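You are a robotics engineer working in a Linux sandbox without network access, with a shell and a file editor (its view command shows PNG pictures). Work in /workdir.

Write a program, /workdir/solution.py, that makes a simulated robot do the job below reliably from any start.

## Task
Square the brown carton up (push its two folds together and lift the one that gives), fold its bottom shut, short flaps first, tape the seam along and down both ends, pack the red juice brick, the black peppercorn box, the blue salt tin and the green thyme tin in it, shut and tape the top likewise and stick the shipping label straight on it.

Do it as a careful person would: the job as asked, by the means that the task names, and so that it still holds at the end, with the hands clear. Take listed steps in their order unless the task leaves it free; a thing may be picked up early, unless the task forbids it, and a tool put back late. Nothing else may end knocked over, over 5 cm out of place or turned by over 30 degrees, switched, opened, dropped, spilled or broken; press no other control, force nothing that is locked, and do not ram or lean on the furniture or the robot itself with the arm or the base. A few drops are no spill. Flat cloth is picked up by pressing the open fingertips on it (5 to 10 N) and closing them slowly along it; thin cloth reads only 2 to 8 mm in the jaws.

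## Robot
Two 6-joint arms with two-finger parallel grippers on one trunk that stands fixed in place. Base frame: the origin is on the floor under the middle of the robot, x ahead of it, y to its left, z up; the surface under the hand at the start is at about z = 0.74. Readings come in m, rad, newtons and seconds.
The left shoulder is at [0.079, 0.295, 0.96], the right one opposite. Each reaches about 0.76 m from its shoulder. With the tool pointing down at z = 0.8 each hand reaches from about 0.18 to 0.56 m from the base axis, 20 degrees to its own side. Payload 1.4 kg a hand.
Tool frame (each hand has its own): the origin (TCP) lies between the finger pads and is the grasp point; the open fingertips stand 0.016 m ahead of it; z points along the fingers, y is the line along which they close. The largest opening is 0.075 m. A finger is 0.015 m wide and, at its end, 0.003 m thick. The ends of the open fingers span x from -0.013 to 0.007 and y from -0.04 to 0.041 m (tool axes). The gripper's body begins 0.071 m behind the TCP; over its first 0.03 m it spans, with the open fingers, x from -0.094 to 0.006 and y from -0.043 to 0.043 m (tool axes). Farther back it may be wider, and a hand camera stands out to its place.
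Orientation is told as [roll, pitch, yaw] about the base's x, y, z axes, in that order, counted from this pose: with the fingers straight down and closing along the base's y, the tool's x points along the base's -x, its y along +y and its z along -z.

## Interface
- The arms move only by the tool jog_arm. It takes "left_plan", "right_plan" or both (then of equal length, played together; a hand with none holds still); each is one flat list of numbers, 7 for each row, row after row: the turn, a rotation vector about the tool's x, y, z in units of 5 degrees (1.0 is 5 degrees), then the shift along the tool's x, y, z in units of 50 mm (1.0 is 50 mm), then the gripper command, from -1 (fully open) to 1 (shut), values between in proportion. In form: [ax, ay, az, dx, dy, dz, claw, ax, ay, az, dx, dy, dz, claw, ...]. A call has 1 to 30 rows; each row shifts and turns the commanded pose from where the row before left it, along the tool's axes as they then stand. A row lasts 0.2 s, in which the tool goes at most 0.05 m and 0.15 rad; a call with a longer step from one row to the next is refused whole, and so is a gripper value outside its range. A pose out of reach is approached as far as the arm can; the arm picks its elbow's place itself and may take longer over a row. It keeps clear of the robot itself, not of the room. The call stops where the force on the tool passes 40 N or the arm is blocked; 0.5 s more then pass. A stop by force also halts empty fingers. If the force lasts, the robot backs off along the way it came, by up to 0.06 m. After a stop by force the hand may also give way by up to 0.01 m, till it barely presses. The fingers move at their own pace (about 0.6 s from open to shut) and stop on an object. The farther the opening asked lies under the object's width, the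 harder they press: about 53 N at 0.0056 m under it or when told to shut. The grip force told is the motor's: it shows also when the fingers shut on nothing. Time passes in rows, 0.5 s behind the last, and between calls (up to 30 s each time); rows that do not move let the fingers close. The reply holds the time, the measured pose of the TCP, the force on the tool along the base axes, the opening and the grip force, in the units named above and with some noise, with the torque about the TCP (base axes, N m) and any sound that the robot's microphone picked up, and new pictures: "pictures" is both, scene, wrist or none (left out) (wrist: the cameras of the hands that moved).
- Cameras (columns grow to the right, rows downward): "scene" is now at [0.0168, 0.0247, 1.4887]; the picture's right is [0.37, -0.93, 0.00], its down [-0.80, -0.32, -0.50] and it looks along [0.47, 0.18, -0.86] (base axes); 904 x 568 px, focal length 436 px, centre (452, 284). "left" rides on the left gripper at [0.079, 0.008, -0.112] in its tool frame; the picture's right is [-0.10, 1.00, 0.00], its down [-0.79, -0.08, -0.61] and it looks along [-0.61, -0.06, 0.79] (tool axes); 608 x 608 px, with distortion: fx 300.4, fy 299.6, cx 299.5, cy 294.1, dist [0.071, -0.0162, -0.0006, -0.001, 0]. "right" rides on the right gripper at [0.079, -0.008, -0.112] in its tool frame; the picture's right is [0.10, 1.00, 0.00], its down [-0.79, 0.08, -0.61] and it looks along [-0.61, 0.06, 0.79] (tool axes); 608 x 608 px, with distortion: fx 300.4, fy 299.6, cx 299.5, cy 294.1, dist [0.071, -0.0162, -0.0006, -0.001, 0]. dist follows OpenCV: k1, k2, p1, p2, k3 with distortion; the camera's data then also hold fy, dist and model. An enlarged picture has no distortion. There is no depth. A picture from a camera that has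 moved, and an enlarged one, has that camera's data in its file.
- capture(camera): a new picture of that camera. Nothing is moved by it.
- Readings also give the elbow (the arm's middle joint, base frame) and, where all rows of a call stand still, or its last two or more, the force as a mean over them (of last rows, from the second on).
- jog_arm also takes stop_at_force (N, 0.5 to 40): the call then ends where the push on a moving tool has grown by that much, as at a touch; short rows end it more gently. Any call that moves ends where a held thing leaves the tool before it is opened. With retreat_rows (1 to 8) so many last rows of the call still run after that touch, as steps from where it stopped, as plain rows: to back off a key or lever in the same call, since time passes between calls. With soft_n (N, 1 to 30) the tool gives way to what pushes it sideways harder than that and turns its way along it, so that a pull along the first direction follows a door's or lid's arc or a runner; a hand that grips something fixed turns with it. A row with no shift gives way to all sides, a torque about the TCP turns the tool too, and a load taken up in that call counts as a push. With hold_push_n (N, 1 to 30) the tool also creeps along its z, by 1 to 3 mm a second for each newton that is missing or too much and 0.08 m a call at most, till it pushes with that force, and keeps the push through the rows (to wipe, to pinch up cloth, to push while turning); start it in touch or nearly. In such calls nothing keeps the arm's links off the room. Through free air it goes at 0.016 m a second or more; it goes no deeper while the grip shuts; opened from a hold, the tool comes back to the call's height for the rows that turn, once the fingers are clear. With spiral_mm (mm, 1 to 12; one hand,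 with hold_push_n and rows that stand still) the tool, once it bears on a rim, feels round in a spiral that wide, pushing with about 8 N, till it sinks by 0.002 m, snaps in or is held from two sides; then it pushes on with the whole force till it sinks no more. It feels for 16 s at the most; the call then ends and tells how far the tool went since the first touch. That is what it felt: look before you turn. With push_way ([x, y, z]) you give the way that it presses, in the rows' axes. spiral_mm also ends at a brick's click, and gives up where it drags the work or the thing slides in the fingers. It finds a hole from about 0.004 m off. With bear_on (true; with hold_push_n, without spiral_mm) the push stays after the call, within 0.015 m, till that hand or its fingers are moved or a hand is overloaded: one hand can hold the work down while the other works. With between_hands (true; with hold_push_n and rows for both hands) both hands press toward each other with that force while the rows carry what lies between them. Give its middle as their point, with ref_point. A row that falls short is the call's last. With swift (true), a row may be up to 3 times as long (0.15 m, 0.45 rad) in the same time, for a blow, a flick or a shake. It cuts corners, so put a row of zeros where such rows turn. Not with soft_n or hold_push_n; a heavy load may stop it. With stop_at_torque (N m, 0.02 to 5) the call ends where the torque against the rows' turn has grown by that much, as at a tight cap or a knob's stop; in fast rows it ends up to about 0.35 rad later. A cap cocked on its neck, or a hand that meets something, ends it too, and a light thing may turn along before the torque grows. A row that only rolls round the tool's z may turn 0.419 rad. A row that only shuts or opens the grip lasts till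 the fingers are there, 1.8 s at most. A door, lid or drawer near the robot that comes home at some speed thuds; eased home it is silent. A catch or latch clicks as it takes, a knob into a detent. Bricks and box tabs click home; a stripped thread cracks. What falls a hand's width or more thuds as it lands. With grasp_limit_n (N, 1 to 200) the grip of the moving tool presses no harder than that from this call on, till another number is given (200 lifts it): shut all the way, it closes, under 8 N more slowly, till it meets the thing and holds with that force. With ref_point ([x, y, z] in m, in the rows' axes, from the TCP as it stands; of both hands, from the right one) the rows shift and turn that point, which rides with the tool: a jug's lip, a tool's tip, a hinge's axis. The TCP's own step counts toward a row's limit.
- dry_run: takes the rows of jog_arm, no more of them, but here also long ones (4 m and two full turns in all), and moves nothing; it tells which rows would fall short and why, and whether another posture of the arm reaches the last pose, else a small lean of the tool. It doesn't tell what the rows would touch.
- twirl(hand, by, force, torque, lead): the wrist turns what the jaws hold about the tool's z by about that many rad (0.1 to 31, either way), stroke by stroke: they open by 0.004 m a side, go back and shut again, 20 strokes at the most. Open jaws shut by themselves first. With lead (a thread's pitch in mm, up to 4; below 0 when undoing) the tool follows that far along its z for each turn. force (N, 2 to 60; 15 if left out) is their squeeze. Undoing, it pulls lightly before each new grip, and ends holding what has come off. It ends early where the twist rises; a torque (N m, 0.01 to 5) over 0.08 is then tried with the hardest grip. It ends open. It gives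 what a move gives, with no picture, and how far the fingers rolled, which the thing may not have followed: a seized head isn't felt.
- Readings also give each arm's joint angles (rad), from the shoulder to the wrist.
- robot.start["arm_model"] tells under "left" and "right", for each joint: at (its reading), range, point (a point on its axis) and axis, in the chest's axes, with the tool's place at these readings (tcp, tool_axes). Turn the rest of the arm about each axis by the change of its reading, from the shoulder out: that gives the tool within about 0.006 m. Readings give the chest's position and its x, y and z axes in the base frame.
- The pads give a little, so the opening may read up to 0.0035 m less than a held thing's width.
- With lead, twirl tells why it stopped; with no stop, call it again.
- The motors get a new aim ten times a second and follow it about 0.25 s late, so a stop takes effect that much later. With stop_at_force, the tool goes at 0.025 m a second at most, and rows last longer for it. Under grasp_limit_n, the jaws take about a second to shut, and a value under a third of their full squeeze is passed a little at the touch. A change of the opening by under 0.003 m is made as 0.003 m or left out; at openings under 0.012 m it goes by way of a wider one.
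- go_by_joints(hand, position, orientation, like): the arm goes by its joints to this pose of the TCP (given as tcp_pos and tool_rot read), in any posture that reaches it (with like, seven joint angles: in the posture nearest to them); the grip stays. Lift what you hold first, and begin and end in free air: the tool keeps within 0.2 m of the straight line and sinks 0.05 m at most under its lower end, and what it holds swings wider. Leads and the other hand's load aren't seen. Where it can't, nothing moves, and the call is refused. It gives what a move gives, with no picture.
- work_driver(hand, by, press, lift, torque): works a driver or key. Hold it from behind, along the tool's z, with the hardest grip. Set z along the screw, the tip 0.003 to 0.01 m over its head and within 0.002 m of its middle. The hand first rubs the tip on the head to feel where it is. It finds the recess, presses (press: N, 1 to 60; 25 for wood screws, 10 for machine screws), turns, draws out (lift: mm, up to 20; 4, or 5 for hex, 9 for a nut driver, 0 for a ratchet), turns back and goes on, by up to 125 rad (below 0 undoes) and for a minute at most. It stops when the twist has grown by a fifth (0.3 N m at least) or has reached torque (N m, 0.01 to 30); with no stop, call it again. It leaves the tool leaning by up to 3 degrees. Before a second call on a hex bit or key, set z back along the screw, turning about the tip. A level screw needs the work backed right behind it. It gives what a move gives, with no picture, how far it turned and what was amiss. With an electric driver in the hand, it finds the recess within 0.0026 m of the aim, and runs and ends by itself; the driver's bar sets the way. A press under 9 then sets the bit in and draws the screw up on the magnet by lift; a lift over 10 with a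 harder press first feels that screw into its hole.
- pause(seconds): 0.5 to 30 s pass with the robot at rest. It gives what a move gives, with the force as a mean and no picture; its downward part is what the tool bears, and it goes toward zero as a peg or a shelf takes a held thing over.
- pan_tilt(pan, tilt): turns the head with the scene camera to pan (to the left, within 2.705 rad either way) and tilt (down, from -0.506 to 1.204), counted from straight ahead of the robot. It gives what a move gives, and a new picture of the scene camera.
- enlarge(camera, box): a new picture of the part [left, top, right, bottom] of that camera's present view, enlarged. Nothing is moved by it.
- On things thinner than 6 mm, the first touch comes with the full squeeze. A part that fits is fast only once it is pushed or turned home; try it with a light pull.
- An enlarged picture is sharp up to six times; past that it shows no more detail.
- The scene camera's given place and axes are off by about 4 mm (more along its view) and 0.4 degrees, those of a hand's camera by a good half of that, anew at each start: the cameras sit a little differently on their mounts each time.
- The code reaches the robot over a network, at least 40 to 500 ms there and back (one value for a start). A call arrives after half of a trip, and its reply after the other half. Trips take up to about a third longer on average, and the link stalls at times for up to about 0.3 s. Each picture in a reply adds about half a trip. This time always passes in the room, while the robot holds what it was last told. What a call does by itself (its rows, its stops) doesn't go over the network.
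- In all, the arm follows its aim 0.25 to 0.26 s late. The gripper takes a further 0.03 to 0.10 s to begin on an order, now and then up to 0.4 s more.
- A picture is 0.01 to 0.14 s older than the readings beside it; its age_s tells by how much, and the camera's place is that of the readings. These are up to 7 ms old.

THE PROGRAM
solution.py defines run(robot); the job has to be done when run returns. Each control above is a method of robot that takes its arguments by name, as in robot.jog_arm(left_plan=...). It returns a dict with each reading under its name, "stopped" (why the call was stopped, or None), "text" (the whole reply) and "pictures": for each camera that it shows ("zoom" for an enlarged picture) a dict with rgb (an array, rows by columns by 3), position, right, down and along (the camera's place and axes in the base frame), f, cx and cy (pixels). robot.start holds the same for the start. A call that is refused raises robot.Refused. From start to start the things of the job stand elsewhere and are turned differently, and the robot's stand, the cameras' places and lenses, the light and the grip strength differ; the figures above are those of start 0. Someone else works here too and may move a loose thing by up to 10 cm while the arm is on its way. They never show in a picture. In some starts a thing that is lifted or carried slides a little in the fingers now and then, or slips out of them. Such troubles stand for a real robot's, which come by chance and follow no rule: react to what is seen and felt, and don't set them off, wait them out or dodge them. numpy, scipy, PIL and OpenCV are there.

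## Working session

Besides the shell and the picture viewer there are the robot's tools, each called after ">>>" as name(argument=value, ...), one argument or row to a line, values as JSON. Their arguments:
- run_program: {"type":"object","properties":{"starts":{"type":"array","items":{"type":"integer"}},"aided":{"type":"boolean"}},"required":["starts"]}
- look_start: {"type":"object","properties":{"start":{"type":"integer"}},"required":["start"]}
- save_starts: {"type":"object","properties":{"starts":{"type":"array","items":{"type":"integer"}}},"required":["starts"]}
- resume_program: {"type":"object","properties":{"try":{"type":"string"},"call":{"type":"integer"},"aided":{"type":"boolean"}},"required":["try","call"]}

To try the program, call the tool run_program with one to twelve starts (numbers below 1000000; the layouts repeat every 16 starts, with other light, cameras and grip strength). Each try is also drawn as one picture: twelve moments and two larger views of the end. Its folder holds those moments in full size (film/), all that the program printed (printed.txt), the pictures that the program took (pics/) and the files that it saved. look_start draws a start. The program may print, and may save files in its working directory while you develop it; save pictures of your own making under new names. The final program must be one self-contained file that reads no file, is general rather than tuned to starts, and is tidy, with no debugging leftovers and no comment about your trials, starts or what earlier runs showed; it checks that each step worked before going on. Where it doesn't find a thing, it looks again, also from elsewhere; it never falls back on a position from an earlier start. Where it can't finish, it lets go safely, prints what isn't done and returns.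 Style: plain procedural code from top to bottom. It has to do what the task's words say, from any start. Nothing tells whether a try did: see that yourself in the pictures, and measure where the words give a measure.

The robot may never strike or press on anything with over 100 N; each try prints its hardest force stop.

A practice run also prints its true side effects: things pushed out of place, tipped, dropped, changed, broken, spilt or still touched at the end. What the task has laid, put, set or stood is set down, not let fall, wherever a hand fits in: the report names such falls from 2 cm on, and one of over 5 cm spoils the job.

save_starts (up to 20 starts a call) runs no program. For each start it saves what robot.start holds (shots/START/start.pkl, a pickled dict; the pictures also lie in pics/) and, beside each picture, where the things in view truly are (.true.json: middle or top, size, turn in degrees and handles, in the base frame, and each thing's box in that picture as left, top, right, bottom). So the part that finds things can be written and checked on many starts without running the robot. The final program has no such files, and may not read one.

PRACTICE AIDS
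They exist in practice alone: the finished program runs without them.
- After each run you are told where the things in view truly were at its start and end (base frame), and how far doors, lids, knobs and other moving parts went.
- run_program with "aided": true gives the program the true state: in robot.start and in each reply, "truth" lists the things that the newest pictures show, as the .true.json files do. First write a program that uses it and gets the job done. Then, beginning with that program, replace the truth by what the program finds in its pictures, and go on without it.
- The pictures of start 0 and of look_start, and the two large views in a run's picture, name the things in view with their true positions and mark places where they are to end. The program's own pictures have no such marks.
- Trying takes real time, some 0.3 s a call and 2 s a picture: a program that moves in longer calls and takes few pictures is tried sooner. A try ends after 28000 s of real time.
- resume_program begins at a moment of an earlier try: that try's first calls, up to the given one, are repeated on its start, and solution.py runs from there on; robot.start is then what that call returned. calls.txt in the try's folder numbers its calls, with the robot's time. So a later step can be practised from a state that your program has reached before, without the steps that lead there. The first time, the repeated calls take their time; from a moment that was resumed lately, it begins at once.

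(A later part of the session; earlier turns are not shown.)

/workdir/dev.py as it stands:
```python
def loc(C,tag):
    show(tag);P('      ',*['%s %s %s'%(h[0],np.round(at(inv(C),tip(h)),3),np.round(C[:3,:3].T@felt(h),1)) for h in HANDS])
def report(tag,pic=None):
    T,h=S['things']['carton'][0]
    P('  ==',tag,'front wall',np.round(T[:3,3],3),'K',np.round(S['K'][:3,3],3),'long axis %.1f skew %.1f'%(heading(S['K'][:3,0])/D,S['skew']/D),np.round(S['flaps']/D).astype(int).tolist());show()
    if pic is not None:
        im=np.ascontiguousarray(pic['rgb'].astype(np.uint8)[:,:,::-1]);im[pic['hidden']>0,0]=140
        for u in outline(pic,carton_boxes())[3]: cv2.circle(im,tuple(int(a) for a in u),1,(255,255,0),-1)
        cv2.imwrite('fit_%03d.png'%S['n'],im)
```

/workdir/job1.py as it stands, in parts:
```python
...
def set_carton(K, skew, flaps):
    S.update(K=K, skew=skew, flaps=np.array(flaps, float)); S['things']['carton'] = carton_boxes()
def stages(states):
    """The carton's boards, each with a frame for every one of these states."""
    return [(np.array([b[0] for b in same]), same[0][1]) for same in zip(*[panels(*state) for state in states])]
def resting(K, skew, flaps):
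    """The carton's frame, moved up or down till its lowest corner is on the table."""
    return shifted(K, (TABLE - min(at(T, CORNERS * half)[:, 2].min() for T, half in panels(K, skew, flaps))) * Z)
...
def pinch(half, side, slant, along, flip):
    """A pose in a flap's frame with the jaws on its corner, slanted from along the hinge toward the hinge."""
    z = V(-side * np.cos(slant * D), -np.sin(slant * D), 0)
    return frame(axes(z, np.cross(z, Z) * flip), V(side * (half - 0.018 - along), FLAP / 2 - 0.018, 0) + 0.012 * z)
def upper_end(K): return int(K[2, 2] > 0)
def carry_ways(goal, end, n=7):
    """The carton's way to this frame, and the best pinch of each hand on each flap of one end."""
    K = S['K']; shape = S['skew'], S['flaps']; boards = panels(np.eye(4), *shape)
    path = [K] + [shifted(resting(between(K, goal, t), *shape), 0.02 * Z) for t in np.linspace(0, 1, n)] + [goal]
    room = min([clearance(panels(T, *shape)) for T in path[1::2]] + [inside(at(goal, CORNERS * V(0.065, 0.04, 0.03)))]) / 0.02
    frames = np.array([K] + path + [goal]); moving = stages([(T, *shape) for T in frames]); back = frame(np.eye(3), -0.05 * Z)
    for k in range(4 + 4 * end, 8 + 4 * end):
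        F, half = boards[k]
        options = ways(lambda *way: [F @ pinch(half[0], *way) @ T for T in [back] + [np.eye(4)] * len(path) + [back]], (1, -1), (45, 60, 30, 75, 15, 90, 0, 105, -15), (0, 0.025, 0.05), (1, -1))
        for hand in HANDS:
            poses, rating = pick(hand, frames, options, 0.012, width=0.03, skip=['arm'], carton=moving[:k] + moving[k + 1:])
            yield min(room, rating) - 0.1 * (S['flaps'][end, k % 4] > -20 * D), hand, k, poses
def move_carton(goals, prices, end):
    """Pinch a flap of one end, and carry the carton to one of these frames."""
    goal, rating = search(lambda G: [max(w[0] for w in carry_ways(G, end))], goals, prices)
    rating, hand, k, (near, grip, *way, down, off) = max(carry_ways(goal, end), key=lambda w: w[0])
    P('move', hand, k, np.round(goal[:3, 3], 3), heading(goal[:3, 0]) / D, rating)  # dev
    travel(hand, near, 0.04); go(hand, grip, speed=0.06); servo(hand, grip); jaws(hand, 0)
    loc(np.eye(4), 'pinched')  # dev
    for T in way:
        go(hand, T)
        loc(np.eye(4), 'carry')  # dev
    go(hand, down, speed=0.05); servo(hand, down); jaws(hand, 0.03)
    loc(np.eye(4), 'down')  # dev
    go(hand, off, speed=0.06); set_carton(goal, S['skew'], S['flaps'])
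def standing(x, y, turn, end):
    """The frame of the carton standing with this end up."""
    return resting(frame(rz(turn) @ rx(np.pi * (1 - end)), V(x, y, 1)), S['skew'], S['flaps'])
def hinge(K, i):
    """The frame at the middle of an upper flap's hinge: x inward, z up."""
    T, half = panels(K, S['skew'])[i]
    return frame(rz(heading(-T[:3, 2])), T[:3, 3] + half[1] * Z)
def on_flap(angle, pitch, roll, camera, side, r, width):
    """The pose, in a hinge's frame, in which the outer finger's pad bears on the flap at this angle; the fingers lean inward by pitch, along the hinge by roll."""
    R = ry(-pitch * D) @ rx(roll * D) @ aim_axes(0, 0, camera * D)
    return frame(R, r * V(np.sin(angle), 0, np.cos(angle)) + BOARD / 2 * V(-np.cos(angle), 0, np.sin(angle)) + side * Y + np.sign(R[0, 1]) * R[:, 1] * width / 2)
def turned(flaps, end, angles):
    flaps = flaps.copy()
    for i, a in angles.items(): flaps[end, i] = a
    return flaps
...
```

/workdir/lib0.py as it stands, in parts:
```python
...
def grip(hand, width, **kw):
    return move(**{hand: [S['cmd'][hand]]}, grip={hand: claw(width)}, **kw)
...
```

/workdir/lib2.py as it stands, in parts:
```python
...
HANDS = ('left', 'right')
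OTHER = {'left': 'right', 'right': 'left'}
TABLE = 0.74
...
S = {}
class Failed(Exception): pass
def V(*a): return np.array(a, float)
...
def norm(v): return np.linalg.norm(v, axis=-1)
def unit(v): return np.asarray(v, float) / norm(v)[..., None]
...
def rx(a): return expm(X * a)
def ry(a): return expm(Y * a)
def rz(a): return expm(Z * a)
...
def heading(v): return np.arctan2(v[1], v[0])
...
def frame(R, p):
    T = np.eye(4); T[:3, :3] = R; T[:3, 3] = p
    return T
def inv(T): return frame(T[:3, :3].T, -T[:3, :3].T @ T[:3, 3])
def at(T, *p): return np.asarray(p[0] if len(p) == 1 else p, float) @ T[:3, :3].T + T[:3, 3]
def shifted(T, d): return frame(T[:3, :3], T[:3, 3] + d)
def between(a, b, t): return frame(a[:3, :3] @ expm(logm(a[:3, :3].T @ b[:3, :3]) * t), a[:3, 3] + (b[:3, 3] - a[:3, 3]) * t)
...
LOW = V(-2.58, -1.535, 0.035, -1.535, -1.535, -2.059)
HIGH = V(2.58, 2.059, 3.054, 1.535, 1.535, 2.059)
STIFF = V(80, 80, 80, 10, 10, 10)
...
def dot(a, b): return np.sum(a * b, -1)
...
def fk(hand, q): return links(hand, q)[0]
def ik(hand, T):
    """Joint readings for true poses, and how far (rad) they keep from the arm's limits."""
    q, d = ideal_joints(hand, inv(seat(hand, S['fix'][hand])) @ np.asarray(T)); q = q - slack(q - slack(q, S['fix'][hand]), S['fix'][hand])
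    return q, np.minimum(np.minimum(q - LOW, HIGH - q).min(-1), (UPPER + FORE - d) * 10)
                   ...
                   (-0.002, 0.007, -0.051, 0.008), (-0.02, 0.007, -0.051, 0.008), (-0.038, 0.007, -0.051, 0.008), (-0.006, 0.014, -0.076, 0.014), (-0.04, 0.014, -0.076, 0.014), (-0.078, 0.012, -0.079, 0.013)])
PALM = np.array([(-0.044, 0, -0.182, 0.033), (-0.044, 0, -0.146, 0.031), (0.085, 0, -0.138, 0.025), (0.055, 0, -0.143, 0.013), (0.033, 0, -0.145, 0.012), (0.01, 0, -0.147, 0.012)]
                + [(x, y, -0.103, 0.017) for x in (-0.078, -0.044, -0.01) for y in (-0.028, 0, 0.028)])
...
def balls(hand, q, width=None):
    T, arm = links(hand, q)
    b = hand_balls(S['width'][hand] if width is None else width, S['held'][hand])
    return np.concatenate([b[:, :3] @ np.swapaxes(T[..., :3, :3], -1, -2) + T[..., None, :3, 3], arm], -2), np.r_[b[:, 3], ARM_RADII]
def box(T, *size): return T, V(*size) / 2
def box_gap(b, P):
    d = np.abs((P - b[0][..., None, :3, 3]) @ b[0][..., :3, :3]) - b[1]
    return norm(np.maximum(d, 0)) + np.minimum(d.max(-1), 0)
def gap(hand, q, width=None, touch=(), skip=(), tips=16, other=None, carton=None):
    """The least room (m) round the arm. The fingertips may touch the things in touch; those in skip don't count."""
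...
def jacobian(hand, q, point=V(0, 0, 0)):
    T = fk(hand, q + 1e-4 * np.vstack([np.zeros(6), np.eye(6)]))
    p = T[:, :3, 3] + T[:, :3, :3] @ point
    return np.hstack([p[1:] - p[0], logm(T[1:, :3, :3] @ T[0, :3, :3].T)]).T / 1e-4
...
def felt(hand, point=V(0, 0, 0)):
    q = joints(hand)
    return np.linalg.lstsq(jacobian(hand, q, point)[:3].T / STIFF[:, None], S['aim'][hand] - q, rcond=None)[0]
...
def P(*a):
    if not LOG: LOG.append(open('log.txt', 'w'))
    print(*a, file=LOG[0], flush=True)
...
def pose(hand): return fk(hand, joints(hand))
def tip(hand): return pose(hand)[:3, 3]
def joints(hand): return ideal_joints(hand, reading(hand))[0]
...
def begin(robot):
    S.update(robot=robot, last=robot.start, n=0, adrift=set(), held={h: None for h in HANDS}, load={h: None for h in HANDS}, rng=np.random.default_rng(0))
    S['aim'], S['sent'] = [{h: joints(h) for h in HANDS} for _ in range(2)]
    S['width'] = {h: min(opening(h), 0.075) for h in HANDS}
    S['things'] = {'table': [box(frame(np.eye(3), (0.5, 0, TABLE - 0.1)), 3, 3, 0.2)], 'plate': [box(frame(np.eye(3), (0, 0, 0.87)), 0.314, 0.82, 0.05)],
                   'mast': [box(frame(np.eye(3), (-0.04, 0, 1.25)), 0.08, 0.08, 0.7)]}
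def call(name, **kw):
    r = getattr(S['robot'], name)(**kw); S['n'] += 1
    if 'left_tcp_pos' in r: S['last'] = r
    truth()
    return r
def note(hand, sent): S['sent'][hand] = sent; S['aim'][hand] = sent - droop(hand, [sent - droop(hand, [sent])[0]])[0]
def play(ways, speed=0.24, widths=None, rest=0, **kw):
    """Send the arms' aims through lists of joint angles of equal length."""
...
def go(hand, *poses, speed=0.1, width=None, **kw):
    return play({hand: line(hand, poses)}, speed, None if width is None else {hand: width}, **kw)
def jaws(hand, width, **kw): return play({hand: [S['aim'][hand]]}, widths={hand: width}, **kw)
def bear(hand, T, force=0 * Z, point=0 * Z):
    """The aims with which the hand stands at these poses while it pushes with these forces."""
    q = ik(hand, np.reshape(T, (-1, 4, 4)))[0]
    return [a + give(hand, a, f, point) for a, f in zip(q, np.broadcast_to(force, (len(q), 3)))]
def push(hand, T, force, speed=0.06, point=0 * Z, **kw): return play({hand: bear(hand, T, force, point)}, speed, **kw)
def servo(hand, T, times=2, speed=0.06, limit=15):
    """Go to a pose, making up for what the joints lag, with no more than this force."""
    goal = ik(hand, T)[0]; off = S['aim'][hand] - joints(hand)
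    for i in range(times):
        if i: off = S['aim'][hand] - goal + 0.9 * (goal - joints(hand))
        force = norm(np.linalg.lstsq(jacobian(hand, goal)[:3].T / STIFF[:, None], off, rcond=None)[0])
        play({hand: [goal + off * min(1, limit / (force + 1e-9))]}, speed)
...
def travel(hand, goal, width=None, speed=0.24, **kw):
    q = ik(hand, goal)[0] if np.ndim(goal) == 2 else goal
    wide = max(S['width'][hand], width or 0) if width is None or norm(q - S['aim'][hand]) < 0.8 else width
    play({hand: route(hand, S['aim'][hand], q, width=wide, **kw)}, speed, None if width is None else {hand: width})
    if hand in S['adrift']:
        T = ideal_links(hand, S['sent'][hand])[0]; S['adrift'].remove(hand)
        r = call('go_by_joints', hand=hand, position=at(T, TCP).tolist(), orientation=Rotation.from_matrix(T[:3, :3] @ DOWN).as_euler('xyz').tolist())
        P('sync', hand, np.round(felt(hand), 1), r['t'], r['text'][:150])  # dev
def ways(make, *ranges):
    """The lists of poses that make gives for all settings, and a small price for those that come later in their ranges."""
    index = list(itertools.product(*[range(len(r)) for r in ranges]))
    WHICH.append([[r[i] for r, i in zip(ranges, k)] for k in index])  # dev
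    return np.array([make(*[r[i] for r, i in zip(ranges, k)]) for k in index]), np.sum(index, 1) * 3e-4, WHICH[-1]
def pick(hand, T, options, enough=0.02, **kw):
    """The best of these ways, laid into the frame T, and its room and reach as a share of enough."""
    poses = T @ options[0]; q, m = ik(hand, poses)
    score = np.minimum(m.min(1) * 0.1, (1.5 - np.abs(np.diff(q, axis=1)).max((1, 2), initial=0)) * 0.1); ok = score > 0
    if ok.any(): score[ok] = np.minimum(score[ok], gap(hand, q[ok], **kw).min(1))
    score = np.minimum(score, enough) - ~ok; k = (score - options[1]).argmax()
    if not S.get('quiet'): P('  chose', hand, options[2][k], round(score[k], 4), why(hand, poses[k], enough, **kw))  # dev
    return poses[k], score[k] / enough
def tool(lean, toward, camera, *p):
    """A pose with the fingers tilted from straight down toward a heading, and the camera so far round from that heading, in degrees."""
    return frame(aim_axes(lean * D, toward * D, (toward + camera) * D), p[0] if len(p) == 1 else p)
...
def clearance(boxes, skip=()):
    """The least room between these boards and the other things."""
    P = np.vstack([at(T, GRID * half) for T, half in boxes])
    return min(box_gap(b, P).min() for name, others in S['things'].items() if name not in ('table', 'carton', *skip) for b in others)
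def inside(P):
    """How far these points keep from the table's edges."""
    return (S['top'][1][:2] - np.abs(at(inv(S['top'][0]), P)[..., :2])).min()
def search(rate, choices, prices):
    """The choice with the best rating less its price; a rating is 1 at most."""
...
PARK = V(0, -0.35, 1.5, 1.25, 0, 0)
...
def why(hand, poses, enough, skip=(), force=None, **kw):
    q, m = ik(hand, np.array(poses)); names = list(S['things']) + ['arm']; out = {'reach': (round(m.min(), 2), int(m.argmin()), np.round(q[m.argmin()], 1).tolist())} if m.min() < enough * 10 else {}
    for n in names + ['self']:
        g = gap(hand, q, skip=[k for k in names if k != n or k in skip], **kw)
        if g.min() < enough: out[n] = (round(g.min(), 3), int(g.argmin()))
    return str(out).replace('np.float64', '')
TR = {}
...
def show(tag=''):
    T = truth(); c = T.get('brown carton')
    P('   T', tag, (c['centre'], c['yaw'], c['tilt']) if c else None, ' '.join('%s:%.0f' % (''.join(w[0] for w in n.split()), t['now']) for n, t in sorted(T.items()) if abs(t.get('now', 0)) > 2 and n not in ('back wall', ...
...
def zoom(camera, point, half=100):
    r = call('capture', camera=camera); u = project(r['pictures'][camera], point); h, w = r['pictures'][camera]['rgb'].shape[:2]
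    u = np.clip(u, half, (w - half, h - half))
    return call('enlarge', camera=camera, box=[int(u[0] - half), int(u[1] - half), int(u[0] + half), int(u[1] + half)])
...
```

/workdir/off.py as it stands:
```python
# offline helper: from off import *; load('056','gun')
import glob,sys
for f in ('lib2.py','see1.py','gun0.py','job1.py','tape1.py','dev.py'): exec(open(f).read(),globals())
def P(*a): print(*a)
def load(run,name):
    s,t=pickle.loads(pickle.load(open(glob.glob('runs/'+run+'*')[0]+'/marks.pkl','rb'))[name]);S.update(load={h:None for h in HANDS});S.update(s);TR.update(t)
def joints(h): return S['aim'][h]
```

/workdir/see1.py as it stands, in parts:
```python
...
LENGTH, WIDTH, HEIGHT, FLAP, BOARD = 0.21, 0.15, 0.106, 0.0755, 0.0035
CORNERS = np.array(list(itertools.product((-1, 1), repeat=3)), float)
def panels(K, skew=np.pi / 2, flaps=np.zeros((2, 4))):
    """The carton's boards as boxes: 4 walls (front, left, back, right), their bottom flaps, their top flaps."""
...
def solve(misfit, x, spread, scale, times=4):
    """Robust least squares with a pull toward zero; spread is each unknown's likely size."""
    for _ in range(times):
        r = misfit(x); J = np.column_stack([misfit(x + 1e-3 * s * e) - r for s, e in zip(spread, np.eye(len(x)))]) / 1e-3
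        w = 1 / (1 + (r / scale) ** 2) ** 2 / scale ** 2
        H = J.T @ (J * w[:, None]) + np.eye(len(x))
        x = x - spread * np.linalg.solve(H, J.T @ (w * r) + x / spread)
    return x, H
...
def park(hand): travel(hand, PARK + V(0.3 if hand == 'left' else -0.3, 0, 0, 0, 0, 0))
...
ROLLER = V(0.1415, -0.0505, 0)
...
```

View /workdir/v/a.png

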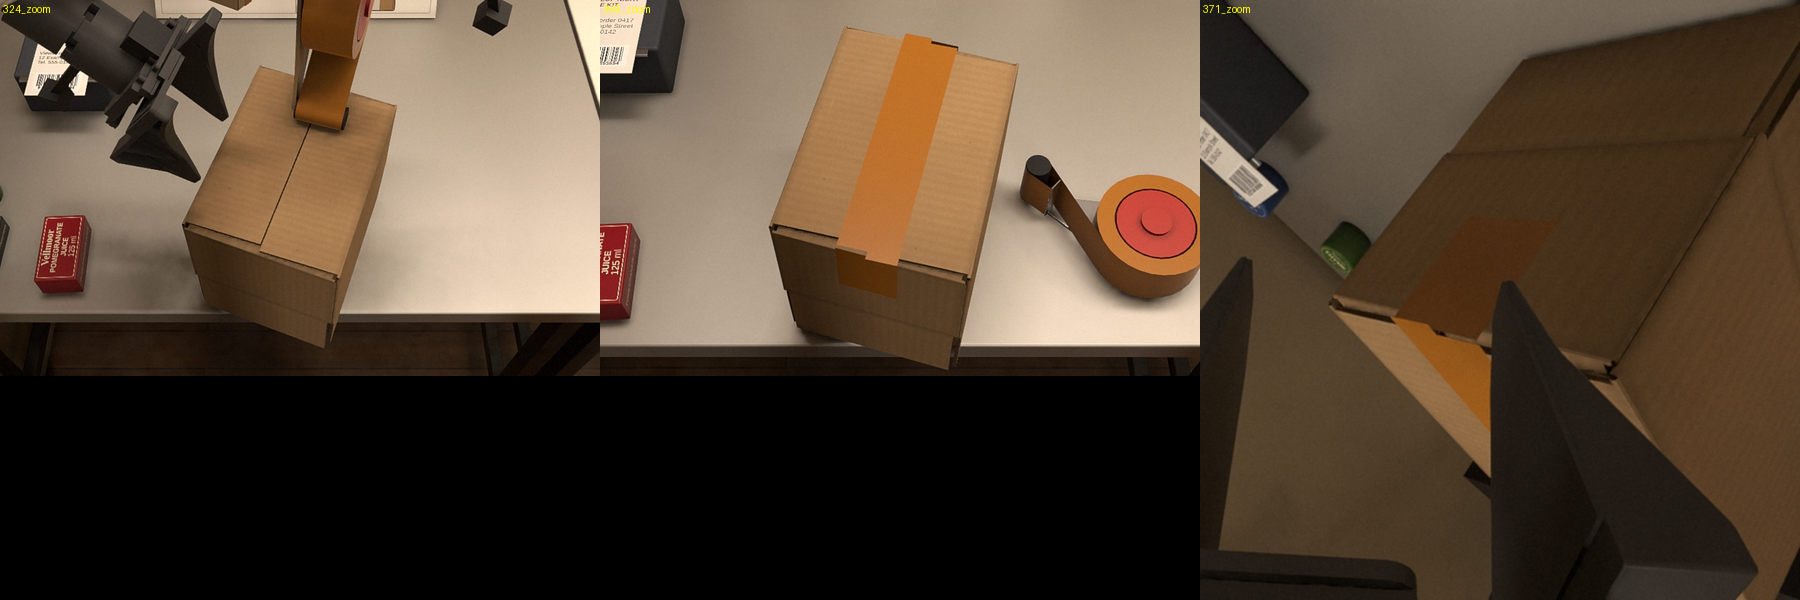

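```bash
cd /workdir
cat > tape1.py <<'E'
# ---- taping
END = LENGTH / 2 + BOARD
def seam(K):
    """The frame on the middle of the upper seam: x along it toward the robot, z up."""
    return frame(rz(heading(-np.sign(K[0, 0]) * K[:3, 0])), K[:3, 3] + (HEIGHT / 2 + BOARD) * Z)
def gun_pose(p, tilt):
    """The hand's pose in the seam's frame, with the gun's roller at this place and its handle tilted forward."""
    R = ry(tilt * D) @ np.column_stack([-Z, -X, Y])
    return frame(R, p - R @ ROLLER) @ S['grip']
def roller(H): return at(inv(H) @ pose('right') @ inv(S['grip']), ROLLER)
def press_roller(H, p, tilt, force, hold):
    """Bring the roller to this place with this force, while the left hand holds the carton against it; gives the force still wanting."""
    F = H[:3, :3] @ force; point = at(inv(S['grip']), ROLLER); aims = {'right': bear('right', H @ gun_pose(p, tilt), F, point)}
    if hold is not None: aims['left'] = bear('left', hold, -0.8 * F * V(1, 1, 0) - 16 * Z)
    r = play(aims, 0.05)
    P('  roller', np.round(roller(H), 3), np.round(p, 3), round(tilt), np.round(force, 1), np.round(H[:3, :3].T @ felt('right', point), 1), 'L', np.round(at(inv(H), tip('left')), 3), re.findall('heard.*', r['text'])); show()  # dev
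def wanting(H, error):
    """The force that moves the roller by this much."""
    J = H[:3, :3].T @ jacobian('right', joints('right'), at(inv(S['grip']), ROLLER))[:3]
    return np.linalg.solve(J / STIFF @ J.T, error)
def roll(H, into, step, goal, tilt, hold):
    """Roll along a face of the carton in steps, keeping to the seam's line, till the roller has come as far as goal."""
    start = roller(H); way = unit(step); force = 6 * into + V(0.7, 0, 2) * way; free = 1 - np.abs(into)
    for _ in range(30):
        left = goal - dot(roller(H), way)
        if left < 0.003: return
        p = roller(H) * V(1, 0, 1) + way * min(left, norm(step)); press_roller(H, p, tilt(p), force, hold)
        if dot(roller(H) - start, into) > 0.02: raise Failed('the roller has run off the carton')
        force = 6 * into + free * np.clip(force + V(0.6, 0.4, 0.6) * wanting(H, free * (p - roller(H))), V(-3, -2, -5), V(3, 2, 5))
    raise Failed('the roller is stuck')
def hover(H, p, tilt, hold, near):
    """Bring the roller to this place through the air."""
    force = 0 * Z
    for _ in range(5):
        press_roller(H, p, tilt, force, hold)
        if (np.abs(p - roller(H)) < near).all(): return force
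        force = force + 0.8 * wanting(H, p - roller(H))
    return force
def top_hold(hand, H, other, places):
    """The best way for this hand to press its open fingertips on the shut end, clear of the other arm in these poses."""
    options = ways(lambda x, y, lean, toward, camera: [tool(lean, toward, camera, x, y, z) for z in (0.04, 0)], places, (0, 0.02, -0.02), (15, 20, 8), range(90, 271, 30), (180, 0))
    return pick(hand, H, options, 0.02, width=0.05, touch=['carton'], other=ik(OTHER[hand], np.array(other))[0])
def both_flaps(angle, x, lean, width):
    """The pose, in the seam's frame, in which the open fingertips bear on both long flaps at this angle."""
    return tool(lean, 180, 180, x, 0, (WIDTH - width) / 2 / np.tan(angle))
def hold_long_flaps(H):
    """Catch both long flaps with the left hand's open fingers, and press them shut."""
    K = S['K']; end = upper_end(K); first = np.clip(S['flaps'][end, [0, 2]].min(), 35 * D, 70 * D); T = H @ both_flaps(first, 0.07, 22, 0.075)
    travel('left', shifted(T, 0.035 * Z), 0.075); servo('left', shifted(T, 0.022 * Z))
    for a, width, force in ((first, 0.075, 2), ((first + 70 * D) / 2, 0.064, 6), (72 * D, 0.05, 10), (90 * D, 0.044, 16)):
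        T = H @ both_flaps(a, 0.07, 22, width); push('left', T, -force * Z, widths={'left': width})
        loc(H, round(a / D))  # dev
    if at(inv(H), tip('left'))[2] > 0.008: raise Failed('the long flaps do not shut')
    set_carton(K, S['skew'], turned(S['flaps'], end, {i: 90 * D for i in range(4)}))
    return T
def lift_off(hand, T, away=0.06 * Z): push(hand, T, 0 * Z, 0.1); go(hand, shifted(T, away))
def tape():
    """Roll the gun up the far wall, along the seam and down the near wall, and cut the tape."""
    H = seam(S['K']); A = H[:3, :3]; hold = hold_long_flaps(H); p = V(-END - 0.012, 0, -0.047); upright = lambda p: 3; S['heard'] = ''
    travel('right', H @ gun_pose(p - 0.035 * X, 3), speed=0.15); servo('right', H @ gun_pose(p - 0.012 * X, 3))
    press_roller(H, p, 3, 6 * X, hold); roll(H, X, 0.008 * Z, -0.014, upright, hold); far = roller(H)[0]; near = far + 2 * END + 0.022
    press_roller(H, roller(H), 3, 0.5 * X + 1.5 * Z, hold); hover(H, V(far, 0, 0.022), 3, hold, V(0.02, 0.02, 0.005))
    force = hover(H, V(far + 0.022, 0, 0.02), 3, hold, V(0.005, 0.006, 0.01)); press_roller(H, V(far + 0.022, 0, 0.011), 3, force * X - 6 * Z, hold)
    if roller(H)[2] < -0.003: raise Failed('the roller has missed the top')
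    roll(H, -Z, 0.014 * X, far + 0.06, upright, hold); press_roller(H, roller(H), 3, -8 * Z, None); lift_off('left', hold, A @ V(0.02, 0, 0.06)); park('left')
    roll(H, -Z, 0.014 * X, near - 0.028, lambda p: np.interp(p[0], (-0.04, END - 0.02), (3, 52)), None); top = roller(H)[2]
    (above, hold), _ = top_hold('left', H, [H @ gun_pose(V(near, 0, z), t) for z, t in ((0.012, 52), (-0.055, 52), (-0.055, 30))], (-0.04, -0.02, -0.06))
    travel('left', above, 0.05); go('left', hold); push('left', hold, -16 * Z)
    hover(H, V(near, 0, top), 52, hold, V(0.004, 0.01, 0.01)); hover(H, V(near, 0, top - 0.026), 52, hold, V(0.008, 0.005, 0.005))
    press_roller(H, V(near - 0.004, 0, top - 0.026), 52, -6 * X, hold); roll(H, -X, -0.009 * Z, 0.063 - top, lambda p: 52, hold); p = roller(H)
    P(S['heard'])  # dev
    whole = 'snap' not in S['heard'] and S['heard'].count('rip') >= 8; S['heard'] = ''
    for tilt in (44, 36, 29, 22):
        press_roller(H, p, tilt, -4 * X, hold)
        if 'snap' in S['heard']: break
    press_roller(H, p + 0.03 * X, tilt, 0 * X, hold); go('right', H @ gun_pose(p + V(0.03, 0, 0.1), tilt)); lift_off('left', hold)
    return whole
def peek(hand, point, way, d=0.22):  # dev
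    Q = S['rng'].uniform(LOW + V(0.9, 0.9, 0.6, 0.1, 0.1, 0.1), HIGH - V(0.9, 0.3, 0.3, 0.1, 0.1, 0.1), (300000, 6))
    T = fk(hand, Q) @ S['mount'][hand]; v = point - T[:, :3, 3]; r = norm(v); v = unit(v)
    ok = (abs(r - d) < 0.06) & (dot(v, T[:, :3, 2]) > np.cos(25 * D)) & (dot(v, T[:, :3, 1]) < 0.1); Q, v = Q[ok], v[ok]
    ok = gap(hand, Q) > 0.04; Q, v = Q[ok], v[ok]
    travel(hand, Q[dot(v, unit(way)).argmax()]); zoom(hand, point, 150)
E
python - <<'E'
s=open('lib2.py').read()
s=s.replace("    if 'left_tcp_pos' in r: S['last'] = r\n","    if 'left_tcp_pos' in r: S['last'] = r\n    S['heard'] += ' '.join(re.findall('heard:(.*)', r['text']))\n")
s=s.replace("S.update(robot=robot, last=robot.start, n=0,","S.update(robot=robot, last=robot.start, n=0, heard='',")
open('lib2.py','w').write(s)
s=open('job1.py').read()
a=s.index("def carry_ways");b=s.index("def standing")
s=s[:a]+'''def carry_ways(goal, end, n=7):
    """The carton's way to this frame, and the best pinch of each hand on each flap of one end."""
    K = S['K']; skew, flaps = S['skew'], S['flaps']; boards = panels(np.eye(4), skew, flaps); under = K[2, 2] * (1 - 2 * end) > 0.7
    path = [K] + [shifted(resting(between(K, goal, t), skew, flaps), 0.02 * Z) for t in np.linspace(0, 1, n)] + [goal]
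    room = min([clearance(panels(T, skew, flaps)) for T in path[1::2]] + [inside(at(goal, CORNERS * V(0.065, 0.04, 0.03)))]) / 0.02
    frames = np.array([K] + path + [goal]); slants = (-45, -52, -38, -60) if under else (45, 60, 30, 75, 15, 90, 0, 105, -15)
    for k in range(4 + 4 * end, 8 + 4 * end):
        F, half = boards[k]; shape = turned(flaps, end, {(k + 1) % 4: 45 * D, (k - 1) % 4: 45 * D}) if under else flaps
        moving = stages([(T, skew, shape) for T in frames])
        def way(side, *rest):
            T = pinch(half[0], side, *rest); back = shifted(T, V(side * 0.05, -0.015, 0) if under else -0.05 * T[:3, 2])
            return F @ np.array([back] + [T] * len(path) + [back])
        options = ways(way, (1, -1), slants, (0, 0.025, 0.05)[:1 if under else 3], (1, -1))
        for hand in HANDS:
            poses, rating = pick(hand, frames, options, 0.012, width=0.03, skip=['arm'], touch=['table'] * under, tips=8, carton=moving[:k] + moving[k + 1:])
            yield min(room, rating) - 0.1 * (flaps[end, k % 4] > -20 * D), hand, k, poses
def move_carton(goals, prices, end):
    """Pinch a flap of one end, and carry the carton to one of these frames."""
    goal, rating = search(lambda G: [max(w[0] for w in carry_ways(G, end))], goals, prices)
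    rating, hand, k, (near, grip, *way, down, off) = max(carry_ways(goal, end), key=lambda w: w[0])
    P('move', hand, k, np.round(goal[:3, 3], 3), heading(goal[:3, 0]) / D, rating)  # dev
    travel(hand, near, 0.03 if grip[2, 3] < TABLE + 0.04 else 0.04)
    if abs(S['K'][2, 2]) > 0.7 and upper_end(S['K']) != end:
        helper = OTHER[hand]; (above, hold), _ = top_hold(helper, seam(S['K']), [near, grip], (0, 0.03, -0.03))
        travel(helper, above, 0.05); go(helper, hold); push(helper, hold, -12 * Z); F = 5 * unit((grip - near)[:3, 3] * V(1, 1, 0))
        servo(hand, between(near, grip, 0.25))
        play({hand: bear(hand, grip, F), helper: bear(helper, hold, -0.6 * F - 12 * Z)}, 0.04); servo(hand, grip); jaws(hand, 0)
        loc(np.eye(4), 'pinched')  # dev
        play({hand: bear(hand, grip), helper: bear(helper, hold, -12 * Z)}); lift_off(helper, hold); park(helper)
    else: go(hand, grip, speed=0.06); servo(hand, grip); jaws(hand, 0)
    loc(np.eye(4), 'pinched')  # dev
    for T in way:
        go(hand, T)
        loc(np.eye(4), 'carry')  # dev
    go(hand, down, speed=0.05); servo(hand, down); jaws(hand, 0.03)
    loc(np.eye(4), 'down')  # dev
    go(hand, off, speed=0.06); set_carton(goal, S['skew'], S['flaps'])
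    return hand
'''+s[b:]
open('job1.py','w').write(s)
E
cat > t8.py <<'E'
from off import *
import time
load('061','cut')
S['held']['right']=None;S['aim']={h:PARK+V(0.3 if h=='left' else -0.3,0,0,0,0,0) for h in HANDS}
S['things']['red tape gun']=[box(frame(rz(88*D),V(0.44,-0.28,0.769))@frame(np.eye(3), c), *s) for c, s in (((0.0345, 0.0075, 0), (0.11, 0.11, 0.058)), ((0.12, -0.03, 0), (0.07, 0.065, 0.058)), ((-0.09, -0.017, 0), (0.13, 0.024, 0.034)))]
K=S['K'];print(S['flaps']/D);S['quiet']=True
for name,Rr in (('roll+',rx(90*D)),('roll-',rx(-90*D)),('end+',ry(90*D)),('end-',ry(-90*D))):
  for yaw in (-30,0,20):
    for c in ((0.43,0.03),(0.48,0.05)):
        G=resting(frame(rz(yaw*D)@K[:3,:3]@Rr,V(*c,1)),S['skew'],S['flaps']);t=time.time()
        w=sorted(carry_ways(G,1),key=lambda w:-w[0])[:3];print(name,yaw,c,np.round(G[:3,2],1),[(round(a,2),h,k) for a,h,k,_ in w],round(time.time()-t,1))
E
python t8.py | sed 's/np.float64//g'
```

```text
[[90. 88. 90. 88.]
 [ 0.  0.  0.  0.]]Traceback (most recent call last):
  File "/workdir/t8.py", line 11, in <module>
    w=sorted(carry_ways(G,1),key=lambda w:-w[0])[:3];print(name,yaw,c,np.round(G[:3,2],1),[(round(a,2),h,k) for a,h,k,_ in w],round(time.time()-t,1))
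      ~~~~~~^^^^^^^^^^^^^^^^^^^^^^^^^^^^^^^^^^^^
  File "<string>", line 101, in carry_ways
TypeError: can't multiply sequence by non-int of type 'numpy.bool'
```

```bash
cd /workdir && sed -i "s/touch=\['table'\] \* under, tips=8/touch=['table'], tips=8/" job1.py && python t8.py | sed 's/np.float64//g'
```

```text
[[90. 88. 90. 88.]
 [ 0.  0.  0.  0.]]
roll+ -30 (0.43, 0.03) [-0.7 -0.7 -0. ] [((-84.76), 'left', 8), ((-85.76), 'left', 9), ((-87.12), 'left', 10)] 0.1
roll+ -30 (0.48, 0.05) [-0.7 -0.7 -0. ] [((-83.76), 'left', 8), ((-84.54), 'left', 10), ((-85.76), 'left', 9)] 0.1
roll+ 0 (0.43, 0.03) [-0.3 -1.  -0. ] [((-85.76), 'left', 9), ((-85.78), 'left', 8), ((-88.14), 'left', 10)] 0.1
roll+ 0 (0.48, 0.05) [-0.3 -1.  -0. ] [((-84.65), 'left', 8), ((-85.76), 'left', 9), ((-86.91), 'left', 10)] 0.1
roll+ 20 (0.43, 0.03) [ 0.1 -1.  -0. ] [((-84.05), 'right', 10), ((-85.24), 'right', 9), ((-85.29), 'left', 8)] 0.1
roll+ 20 (0.48, 0.05) [ 0.1 -1.  -0. ] [((-84.55), 'left', 8), ((-84.97), 'right', 10), ((-85.76), 'left', 9)] 0.1
roll- -30 (0.43, 0.03) [0.7 0.7 0. ] [((-1.37), 'left', 9), ((-1.66), 'right', 10), ((-3.7), 'right', 8)] 0.1
roll- -30 (0.48, 0.05) [0.7 0.7 0. ] [((-1.37), 'left', 9), ((-1.66), 'right', 10), ((-3.7), 'right', 8)] 0.1
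roll- 0 (0.43, 0.03) [0.3 1.  0. ] [((-1.37), 'left', 9), ((-1.8), 'left', 10), ((-1.89), 'right', 10)] 0.1
roll- 0 (0.48, 0.05) [0.3 1.  0. ] [((-1.37), 'left', 9), ((-1.66), 'right', 10), ((-1.66), 'left', 10)] 0.1
roll- 20 (0.43, 0.03) [-0.1  1.   0. ] [((-83.78), 'right', 10), ((-85.63), 'left', 9), ((-85.82), 'left', 8)] 0.1
roll- 20 (0.48, 0.05) [-0.1  1.   0. ] [((-2.26), 'right', 10), ((-85.19), 'right', 8), ((-86.05), 'left', 9)] 0.1
end+ -30 (0.43, 0.03) [-0.7  0.7 -0. ] [((-1.49), 'right', 9), ((-1.66), 'right', 8), ((-85.9), 'right', 11)] 0.1
end+ -30 (0.48, 0.05) [-0.7  0.7 -0. ] [((-1.49), 'right', 9), ((-84.13), 'right', 11), ((-84.46), 'right', 8)] 0.1
end+ 0 (0.43, 0.03) [-1.   0.3 -0. ] [((-85.71), 'right', 11), ((-87.24), 'right', 8), ((-89.48), 'right', 9)] 0.1
end+ 0 (0.48, 0.05) [-1.   0.3 -0. ] [((-87.45), 'right', 11), ((-88.75), 'right', 8), ((-90.41), 'left', 10)] 0.1
end+ 20 (0.43, 0.03) [-1.  -0.1 -0. ] [((-86.67), 'right', 11), ((-87.48), 'left', 11), ((-89.37), 'left', 10)] 0.1
end+ 20 (0.48, 0.05) [-1.  -0.1 -0. ] [((-89.69), 'right', 11), ((-89.91), 'left', 11), ((-89.93), 'right', 8)] 0.1
end- -30 (0.43, 0.03) [ 0.7 -0.7 -0. ] [((-1.66), 'right', 11), ((-3.02), 'left', 9), ((-85.5), 'left', 11)] 0.1
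end- -30 (0.48, 0.05) [ 0.7 -0.7 -0. ] [((-1.66), 'right', 11), ((-3.22), 'left', 9), ((-84.77), 'right', 9)] 0.1
end- 0 (0.43, 0.03) [ 1.  -0.3 -0. ] [((-1.66), 'right', 11), ((-2.97), 'left', 9), ((-85.5), 'left', 11)] 0.1
end- 0 (0.48, 0.05) [ 1.  -0.3 -0. ] [((-1.66), 'right', 11), ((-3.0), 'left', 9), ((-85.5), 'left', 11)] 0.1
end- 20 (0.43, 0.03) [ 1.   0.1 -0. ] [((-1.66), 'right', 11), ((-83.76), 'left', 9), ((-85.5), 'left', 11)] 0.1
end- 20 (0.48, 0.05) [ 1.   0.1 -0. ] [((-1.66), 'right', 11), ((-4.26), 'left', 9), ((-84.85), 'right', 9)] 0.1
```

```bash
cd /workdir && cat > t8.py <<'E'
from off import *
import time
load('061','cut')
S['held']['right']=None;S['aim']={h:PARK+V(0.3 if h=='left' else -0.3,0,0,0,0,0) for h in HANDS}
S['things']['red tape gun']=[box(frame(rz(88*D),V(0.44,-0.28,0.769))@frame(np.eye(3), c), *s) for c, s in (((0.0345, 0.0075, 0), (0.11, 0.11, 0.058)), ((0.12, -0.03, 0), (0.07, 0.065, 0.058)), ((-0.09, -0.017, 0), (0.13, 0.024, 0.034)))]
K=S['K'];S['quiet']=False
for name,Rr,yaw in (('roll+',rx(90*D),60),('roll-',rx(-90*D),-30),('end-',ry(-90*D),-30)):
        G=resting(frame(rz(yaw*D)@K[:3,:3]@Rr,V(0.48,0.05,1)),S['skew'],S['flaps']);t=time.time();print(name)
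        w=list(carry_ways(G,1))
E
python t8.py | sed 's/np.float64//g' | cut -c1-220
```

```text
roll+
  chose left [1, -38, 0, 1] -0.0167 {'table': ((0.004), 1), 'plate': ((-0.014), 0), 'carton': ((-0.017), 2)}
  chose right [1, -60, 0, 1] -0.0262 {'reach': ((0.05), 10, [0.9, 0.8, 2.3, -1.5, -1.1, -1.5]), 'plate': ((-0.02), 0), 'carton': ((-0.026), 8)}
  chose left [-1, -60, 0, 1] -1.0279 {'reach': ((-0.28), 0, [-1.2, 1.5, 0.2, 1.8, 0.3, 0.6]), 'carton': ((-0.027), 9)}
  chose right [-1, -38, 0, -1] -0.0167 {'table': ((0.008), 1), 'carton': ((-0.017), 9)}
  chose left [-1, -45, 0, -1] -0.0433 {'reach': ((0.07), 10, [-1.0, 1.5, 1.6, -1.5, 1.0, -1.6]), 'table': ((-0.043), 9), 'carton': ((-0.019), 5), 'red tape gun': ((-0.0), 8)}
  chose right [-1, -60, 0, -1] -1.0209 {'reach': ((-0.21), 10, [0.9, 1.4, 1.9, -1.7, -1.1, -1.5]), 'table': ((-0.043), 9), 'plate': ((0.005), 0), 'carton': ((-0.026), 1), 'red tape gun': ((0.009), 10)}
  chose left [-1, -60, 0, -1] -1.0248 {'reach': ((-0.25), 2, [-0.4, 1.4, 0.2, 1.4, -0.5, 1.4]), 'table': ((-0.126), 10), 'plate': ((-0.031), 10), 'red juice brick': ((-0.02), 10), 'carton': ((-0.026), 4)}
  chose right [1, -45, 0, 1] -1.1167 {'reach': ((-1.17), 10, [0.8, 1.4, 0.2, 1.5, -0.7, -1.5]), 'carton': ((-0.019), 2), 'red tape gun': ((-0.032), 1)}
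roll-
  chose left [1, -60, 0, 1] -1.0447 {'reach': ((-0.45), 10, [-0.6, 1.5, 2.1, -2.0, 0.8, 1.5]), 'table': ((-0.043), 9), 'plate': ((-0.02), 0), 'red juice brick': ((-0.025), 9), 'carton': ((-0.026), 5)}
  chose right [1, -45, 0, 1] -0.0433 {'table': ((-0.043), 9), 'plate': ((-0.011), 0), 'red juice brick': ((-0.039), 8), 'carton': ((-0.019), 9)}
  chose left [1, -38, 0, -1] -0.0152 {'table': ((-0.011), 1), 'red juice brick': ((-0.015), 0), 'carton': ((-0.002), 7)}
  chose right [-1, -60, 0, -1] -1.0237 {'reach': ((-0.24), 8, [0.9, 1.7, 1.0, -1.8, -0.1, -0.1]), 'table': ((-0.13), 10), 'plate': ((-0.042), 10), 'carton': ((-0.026), 7)}
  chose left [-1, -60, 0, -1] -1.0123 {'reach': ((-0.12), 10, [-0.6, 0.8, 2.5, -1.7, 0.8, 1.5]), 'plate': ((0.005), 0), 'carton': ((-0.026), 2)}
  chose right [-1, -45, 0, -1] -0.0187 {'carton': ((-0.019), 8)}
  chose left [-1, -60, 0, -1] -1.0646 {'reach': ((-0.65), 5, [-0.6, 1.3, 0.2, 1.6, 0.3, 1.6]), 'carton': ((-0.031), 5)}
  chose right [1, -60, 0, 1] -1.0179 {'reach': ((-0.18), 8, [0.5, 1.8, 0.9, -1.7, 0.2, 0.2]), 'table': ((-0.129), 10), 'plate': ((-0.02), 10), 'carton': ((-0.026), 6), 'red tape gun': ((-0.03), 5)}
end-
  chose left [1, -60, 0, 1] -1.045 {'reach': ((-0.45), 8, [-0.7, 1.6, 1.4, -2.0, -0.1, -0.1]), 'table': ((-0.13), 10), 'plate': ((-0.02), 0), 'carton': ((-0.026), 2)}
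  chose right [-1, -60, 0, -1] -1.0564 {'reach': ((-0.56), 0, [0.3, 1.5, 0.2, 1.9, 0.3, -2.6]), 'carton': ((-0.026), 1), 'red tape gun': ((-0.02), 0)}
  chose left [1, -45, 0, 1] -0.0374 {'reach': ((0.07), 10, [-0.1, 1.6, 1.0, -0.7, -1.5, 1.9]), 'table': ((-0.037), 9), 'red juice brick': ((0.005), 0), 'label feeder': ((-0.017), 10), 'carton': ((-0.019), 7), 'label': ((
  chose right [-1, -60, 0, -1] -1.0161 {'reach': ((-0.16), 10, [0.9, 1.4, 1.8, -1.7, -1.1, -1.5]), 'table': ((-0.046), 10), 'carton': ((-0.026), 9)}
  chose left [-1, -60, 0, -1] -1.0267 {'reach': ((-0.27), 8, [-0.3, 1.7, 1.1, -1.8, -0.4, -0.3]), 'table': ((-0.133), 10), 'plate': ((-0.016), 10), 'red juice brick': ((0.009), 10), 'carton': ((-0.026), 2)}
  chose right [1, -60, 0, 1] -1.127 {'reach': ((-1.27), 0, [0.5, 1.5, 0.2, 1.8, 0.4, -2.4]), 'carton': ((-0.043), 4)}
  chose left [-1, -60, 0, -1] -1.0248 {'reach': ((-0.25), 2, [-0.4, 1.4, 0.2, 1.4, -0.5, 1.4]), 'carton': ((-0.026), 9)}
  chose right [1, -52, 0, 1] -0.0187 {'carton': ((-0.019), 9), 'red tape gun': ((-0.014), 1)}
```

```bash
cd /workdir && cat > t8.py <<'E'
from off import *
load('061','cut')
S['held']['right']=None;S['aim']={h:PARK+V(0.3 if h=='left' else -0.3,0,0,0,0,0) for h in HANDS}
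K=S['K'];skew,flaps=S['skew'],S['flaps'];k=9
F,half=panels(np.eye(4),skew,flaps)[k];shape=turned(flaps,1,{0:45*D,2:45*D});B=panels(K,skew,shape)
for sl in (-45,-50,-55,-60):
  for deep,up in ((0.026,0.01),(0.02,0.014),(0.02,0.02)):
    T=pinch(half[0],1,sl,0,-1);T[:3,3]=(half[0]-deep,FLAP/2-up,0);T=K@F@T;q,m=ik('left',T);Pp,r=balls('left',q,0.03)
    g=[(box_gap(b,Pp)-r) for b in B];g[k]=g[k]*0+1;j=np.argmin([a.min() for a in g])
    print(sl,deep,up,round(m,2),np.round(q,1),'board',j,'ball',g[j].argmin(),round(g[j].min(),3),'table',np.round(np.sort(Pp[8:,2]-r[8:])[:1]-TABLE,3),(Pp[8:,2]-r[8:]).argmin()+8,why('left',[T],0.02,skip=['carton','table'],width=0.03))
E
python t8.py | sed 's/np.float64//g' | cut -c1-220
```

```text
-45 0.026 0.01 0.58 [-0.2  0.8  2.   0.5 -0.8 -1.5] board 2 ball 26 -0.02 table [0.002] 22 {}
-45 0.02 0.014 0.61 [-0.2  0.8  2.   0.5 -0.8 -1.5] board 2 ball 26 -0.014 table [0.006] 22 {}
-45 0.02 0.02 0.61 [-0.2  0.8  2.   0.5 -0.8 -1.5] board 2 ball 26 -0.014 table [0.012] 22 {}
-50 0.026 0.01 0.54 [-0.3  0.8  2.   0.5 -0.7 -1.5] board 1 ball 26 -0.027 table [0.011] 22 {}
-50 0.02 0.014 0.56 [-0.3  0.8  2.   0.5 -0.7 -1.5] board 1 ball 26 -0.024 table [0.015] 22 {}
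-50 0.02 0.02 0.56 [-0.3  0.8  2.   0.5 -0.7 -1.5] board 2 ball 26 -0.022 table [0.021] 22 {}
-55 0.026 0.01 0.5 [-0.3  0.7  2.   0.5 -0.6 -1.6] board 1 ball 26 -0.027 table [0.021] 22 {}
-55 0.02 0.014 0.52 [-0.3  0.7  2.   0.5 -0.6 -1.5] board 5 ball 26 -0.024 table [0.025] 22 {}
-55 0.02 0.02 0.52 [-0.3  0.7  2.   0.5 -0.6 -1.5] board 6 ball 26 -0.019 table [0.031] 22 {}
-60 0.026 0.01 0.46 [-0.3  0.7  2.   0.5 -0.5 -1.6] board 1 ball 26 -0.026 table [0.025] 10 {}
-60 0.02 0.014 0.48 [-0.3  0.7  2.   0.5 -0.5 -1.6] board 5 ball 26 -0.024 table [0.029] 10 {}
-60 0.02 0.02 0.48 [-0.3  0.7  2.   0.5 -0.5 -1.6] board 6 ball 26 -0.018 table [0.035] 10 {}
```

```bash
cd /workdir && python - <<'E'
s=open('lib2.py').read()
s=s.replace("(0.085, 0, -0.138, 0.025)","(0.085, 0, -0.138, 0.02)")
open('lib2.py','w').write(s)
s=open('job1.py').read()
s=s.replace("slants = (-45, -52, -38, -60) if under","slants = (-39, -36, -42) if under")
s=s.replace("T = pinch(half[0], side, *rest); back = shifted(T, V(side * 0.05, -0.015, 0) if under else -0.05 * T[:3, 2])",
"T = shifted(pinch(half[0], side, *rest), V(side * 0.008, -0.023, 0) * under); back = shifted(T, V(side * 0.04, -0.015, 0) if under else -0.05 * T[:3, 2])")
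s=s.replace("poses, rating = pick(hand, frames, options, 0.012, width=0.03, skip=['arm'], touch=['table'], tips=8,","poses, rating = pick(hand, frames, options, 0.006 if under else 0.012, width=0.03, skip=['arm'], touch=['carton'] * int(under), tips=8,")
open('job1.py','w').write(s)
E
cat > t8.py <<'E'
from off import *
import time
load('061','cut')
S['held']['right']=None;S['aim']={h:PARK+V(0.3 if h=='left' else -0.3,0,0,0,0,0) for h in HANDS}
K0=S['K'];S['quiet']=True
for dy,dyaw in ((0,0),(-0.04,0),(-0.04,15),(-0.04,-15)):
  S['K']=K=frame(rz(dyaw*D)@K0[:3,:3],K0[:3,3]+dy*Y);print('start',dy,dyaw)
  for name,Rr in (('roll+',rx(90*D)),('roll-',rx(-90*D))):
    for yaw in (-60,-45,-30,-15,0,30,60):
        G=resting(frame(rz(yaw*D)@K[:3,:3]@Rr,V(0.45,-0.01,1)),S['skew'],S['flaps'])
        w=sorted(carry_ways(G,1),key=lambda w:-w[0])[:2]
        if w[0][0]>-0.5: print(name,yaw,np.round(G[:3,2],1),[(round(a,2),h,k) for a,h,k,_ in w])
E
python t8.py | sed 's/np.float64//g'
```

```text
start 0 0
roll- -60 [1.  0.2 0. ] [((0.56), 'left', 9), ((-169.46), 'left', 10)]
roll- -45 [0.9 0.5 0. ] [((0.56), 'left', 9), ((-3.15), 'right', 10)]
roll- -30 [0.7 0.7 0. ] [((0.56), 'left', 9), ((-1.32), 'right', 10)]
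roll- -15 [0.5 0.9 0. ] [((0.56), 'left', 9), ((-2.14), 'right', 10)]
start -0.04 0
roll- -60 [1.  0.2 0. ] [((0.88), 'left', 9), ((-169.46), 'left', 10)]
roll- -45 [0.9 0.5 0. ] [((0.88), 'left', 9), ((-3.15), 'right', 10)]
roll- -30 [0.7 0.7 0. ] [((0.88), 'left', 9), ((-1.32), 'right', 10)]
roll- -15 [0.5 0.9 0. ] [((0.88), 'left', 9), ((-2.14), 'right', 10)]
start -0.04 15
roll+ 30 [ 0.5 -0.9 -0. ] [((0.9), 'right', 9), ((-2.96), 'left', 8)]
roll+ 60 [ 0.9 -0.5 -0. ] [((0.9), 'right', 9), ((-2.02), 'left', 8)]
start -0.04 -15
roll- -60 [ 1. -0.  0.] [((0.88), 'left', 9), ((-1.32), 'left', 10)]
roll- -45 [1.  0.2 0. ] [((0.88), 'left', 9), ((-169.46), 'left', 10)]
roll- -30 [0.9 0.5 0. ] [((0.88), 'left', 9), ((0.42), 'right', 10)]
roll- -15 [0.7 0.7 0. ] [((0.9), 'right', 10), ((0.88), 'left', 9)]
roll- 0 [0.5 0.9 0. ] [((0.88), 'left', 9), ((-2.14), 'right', 10)]
```

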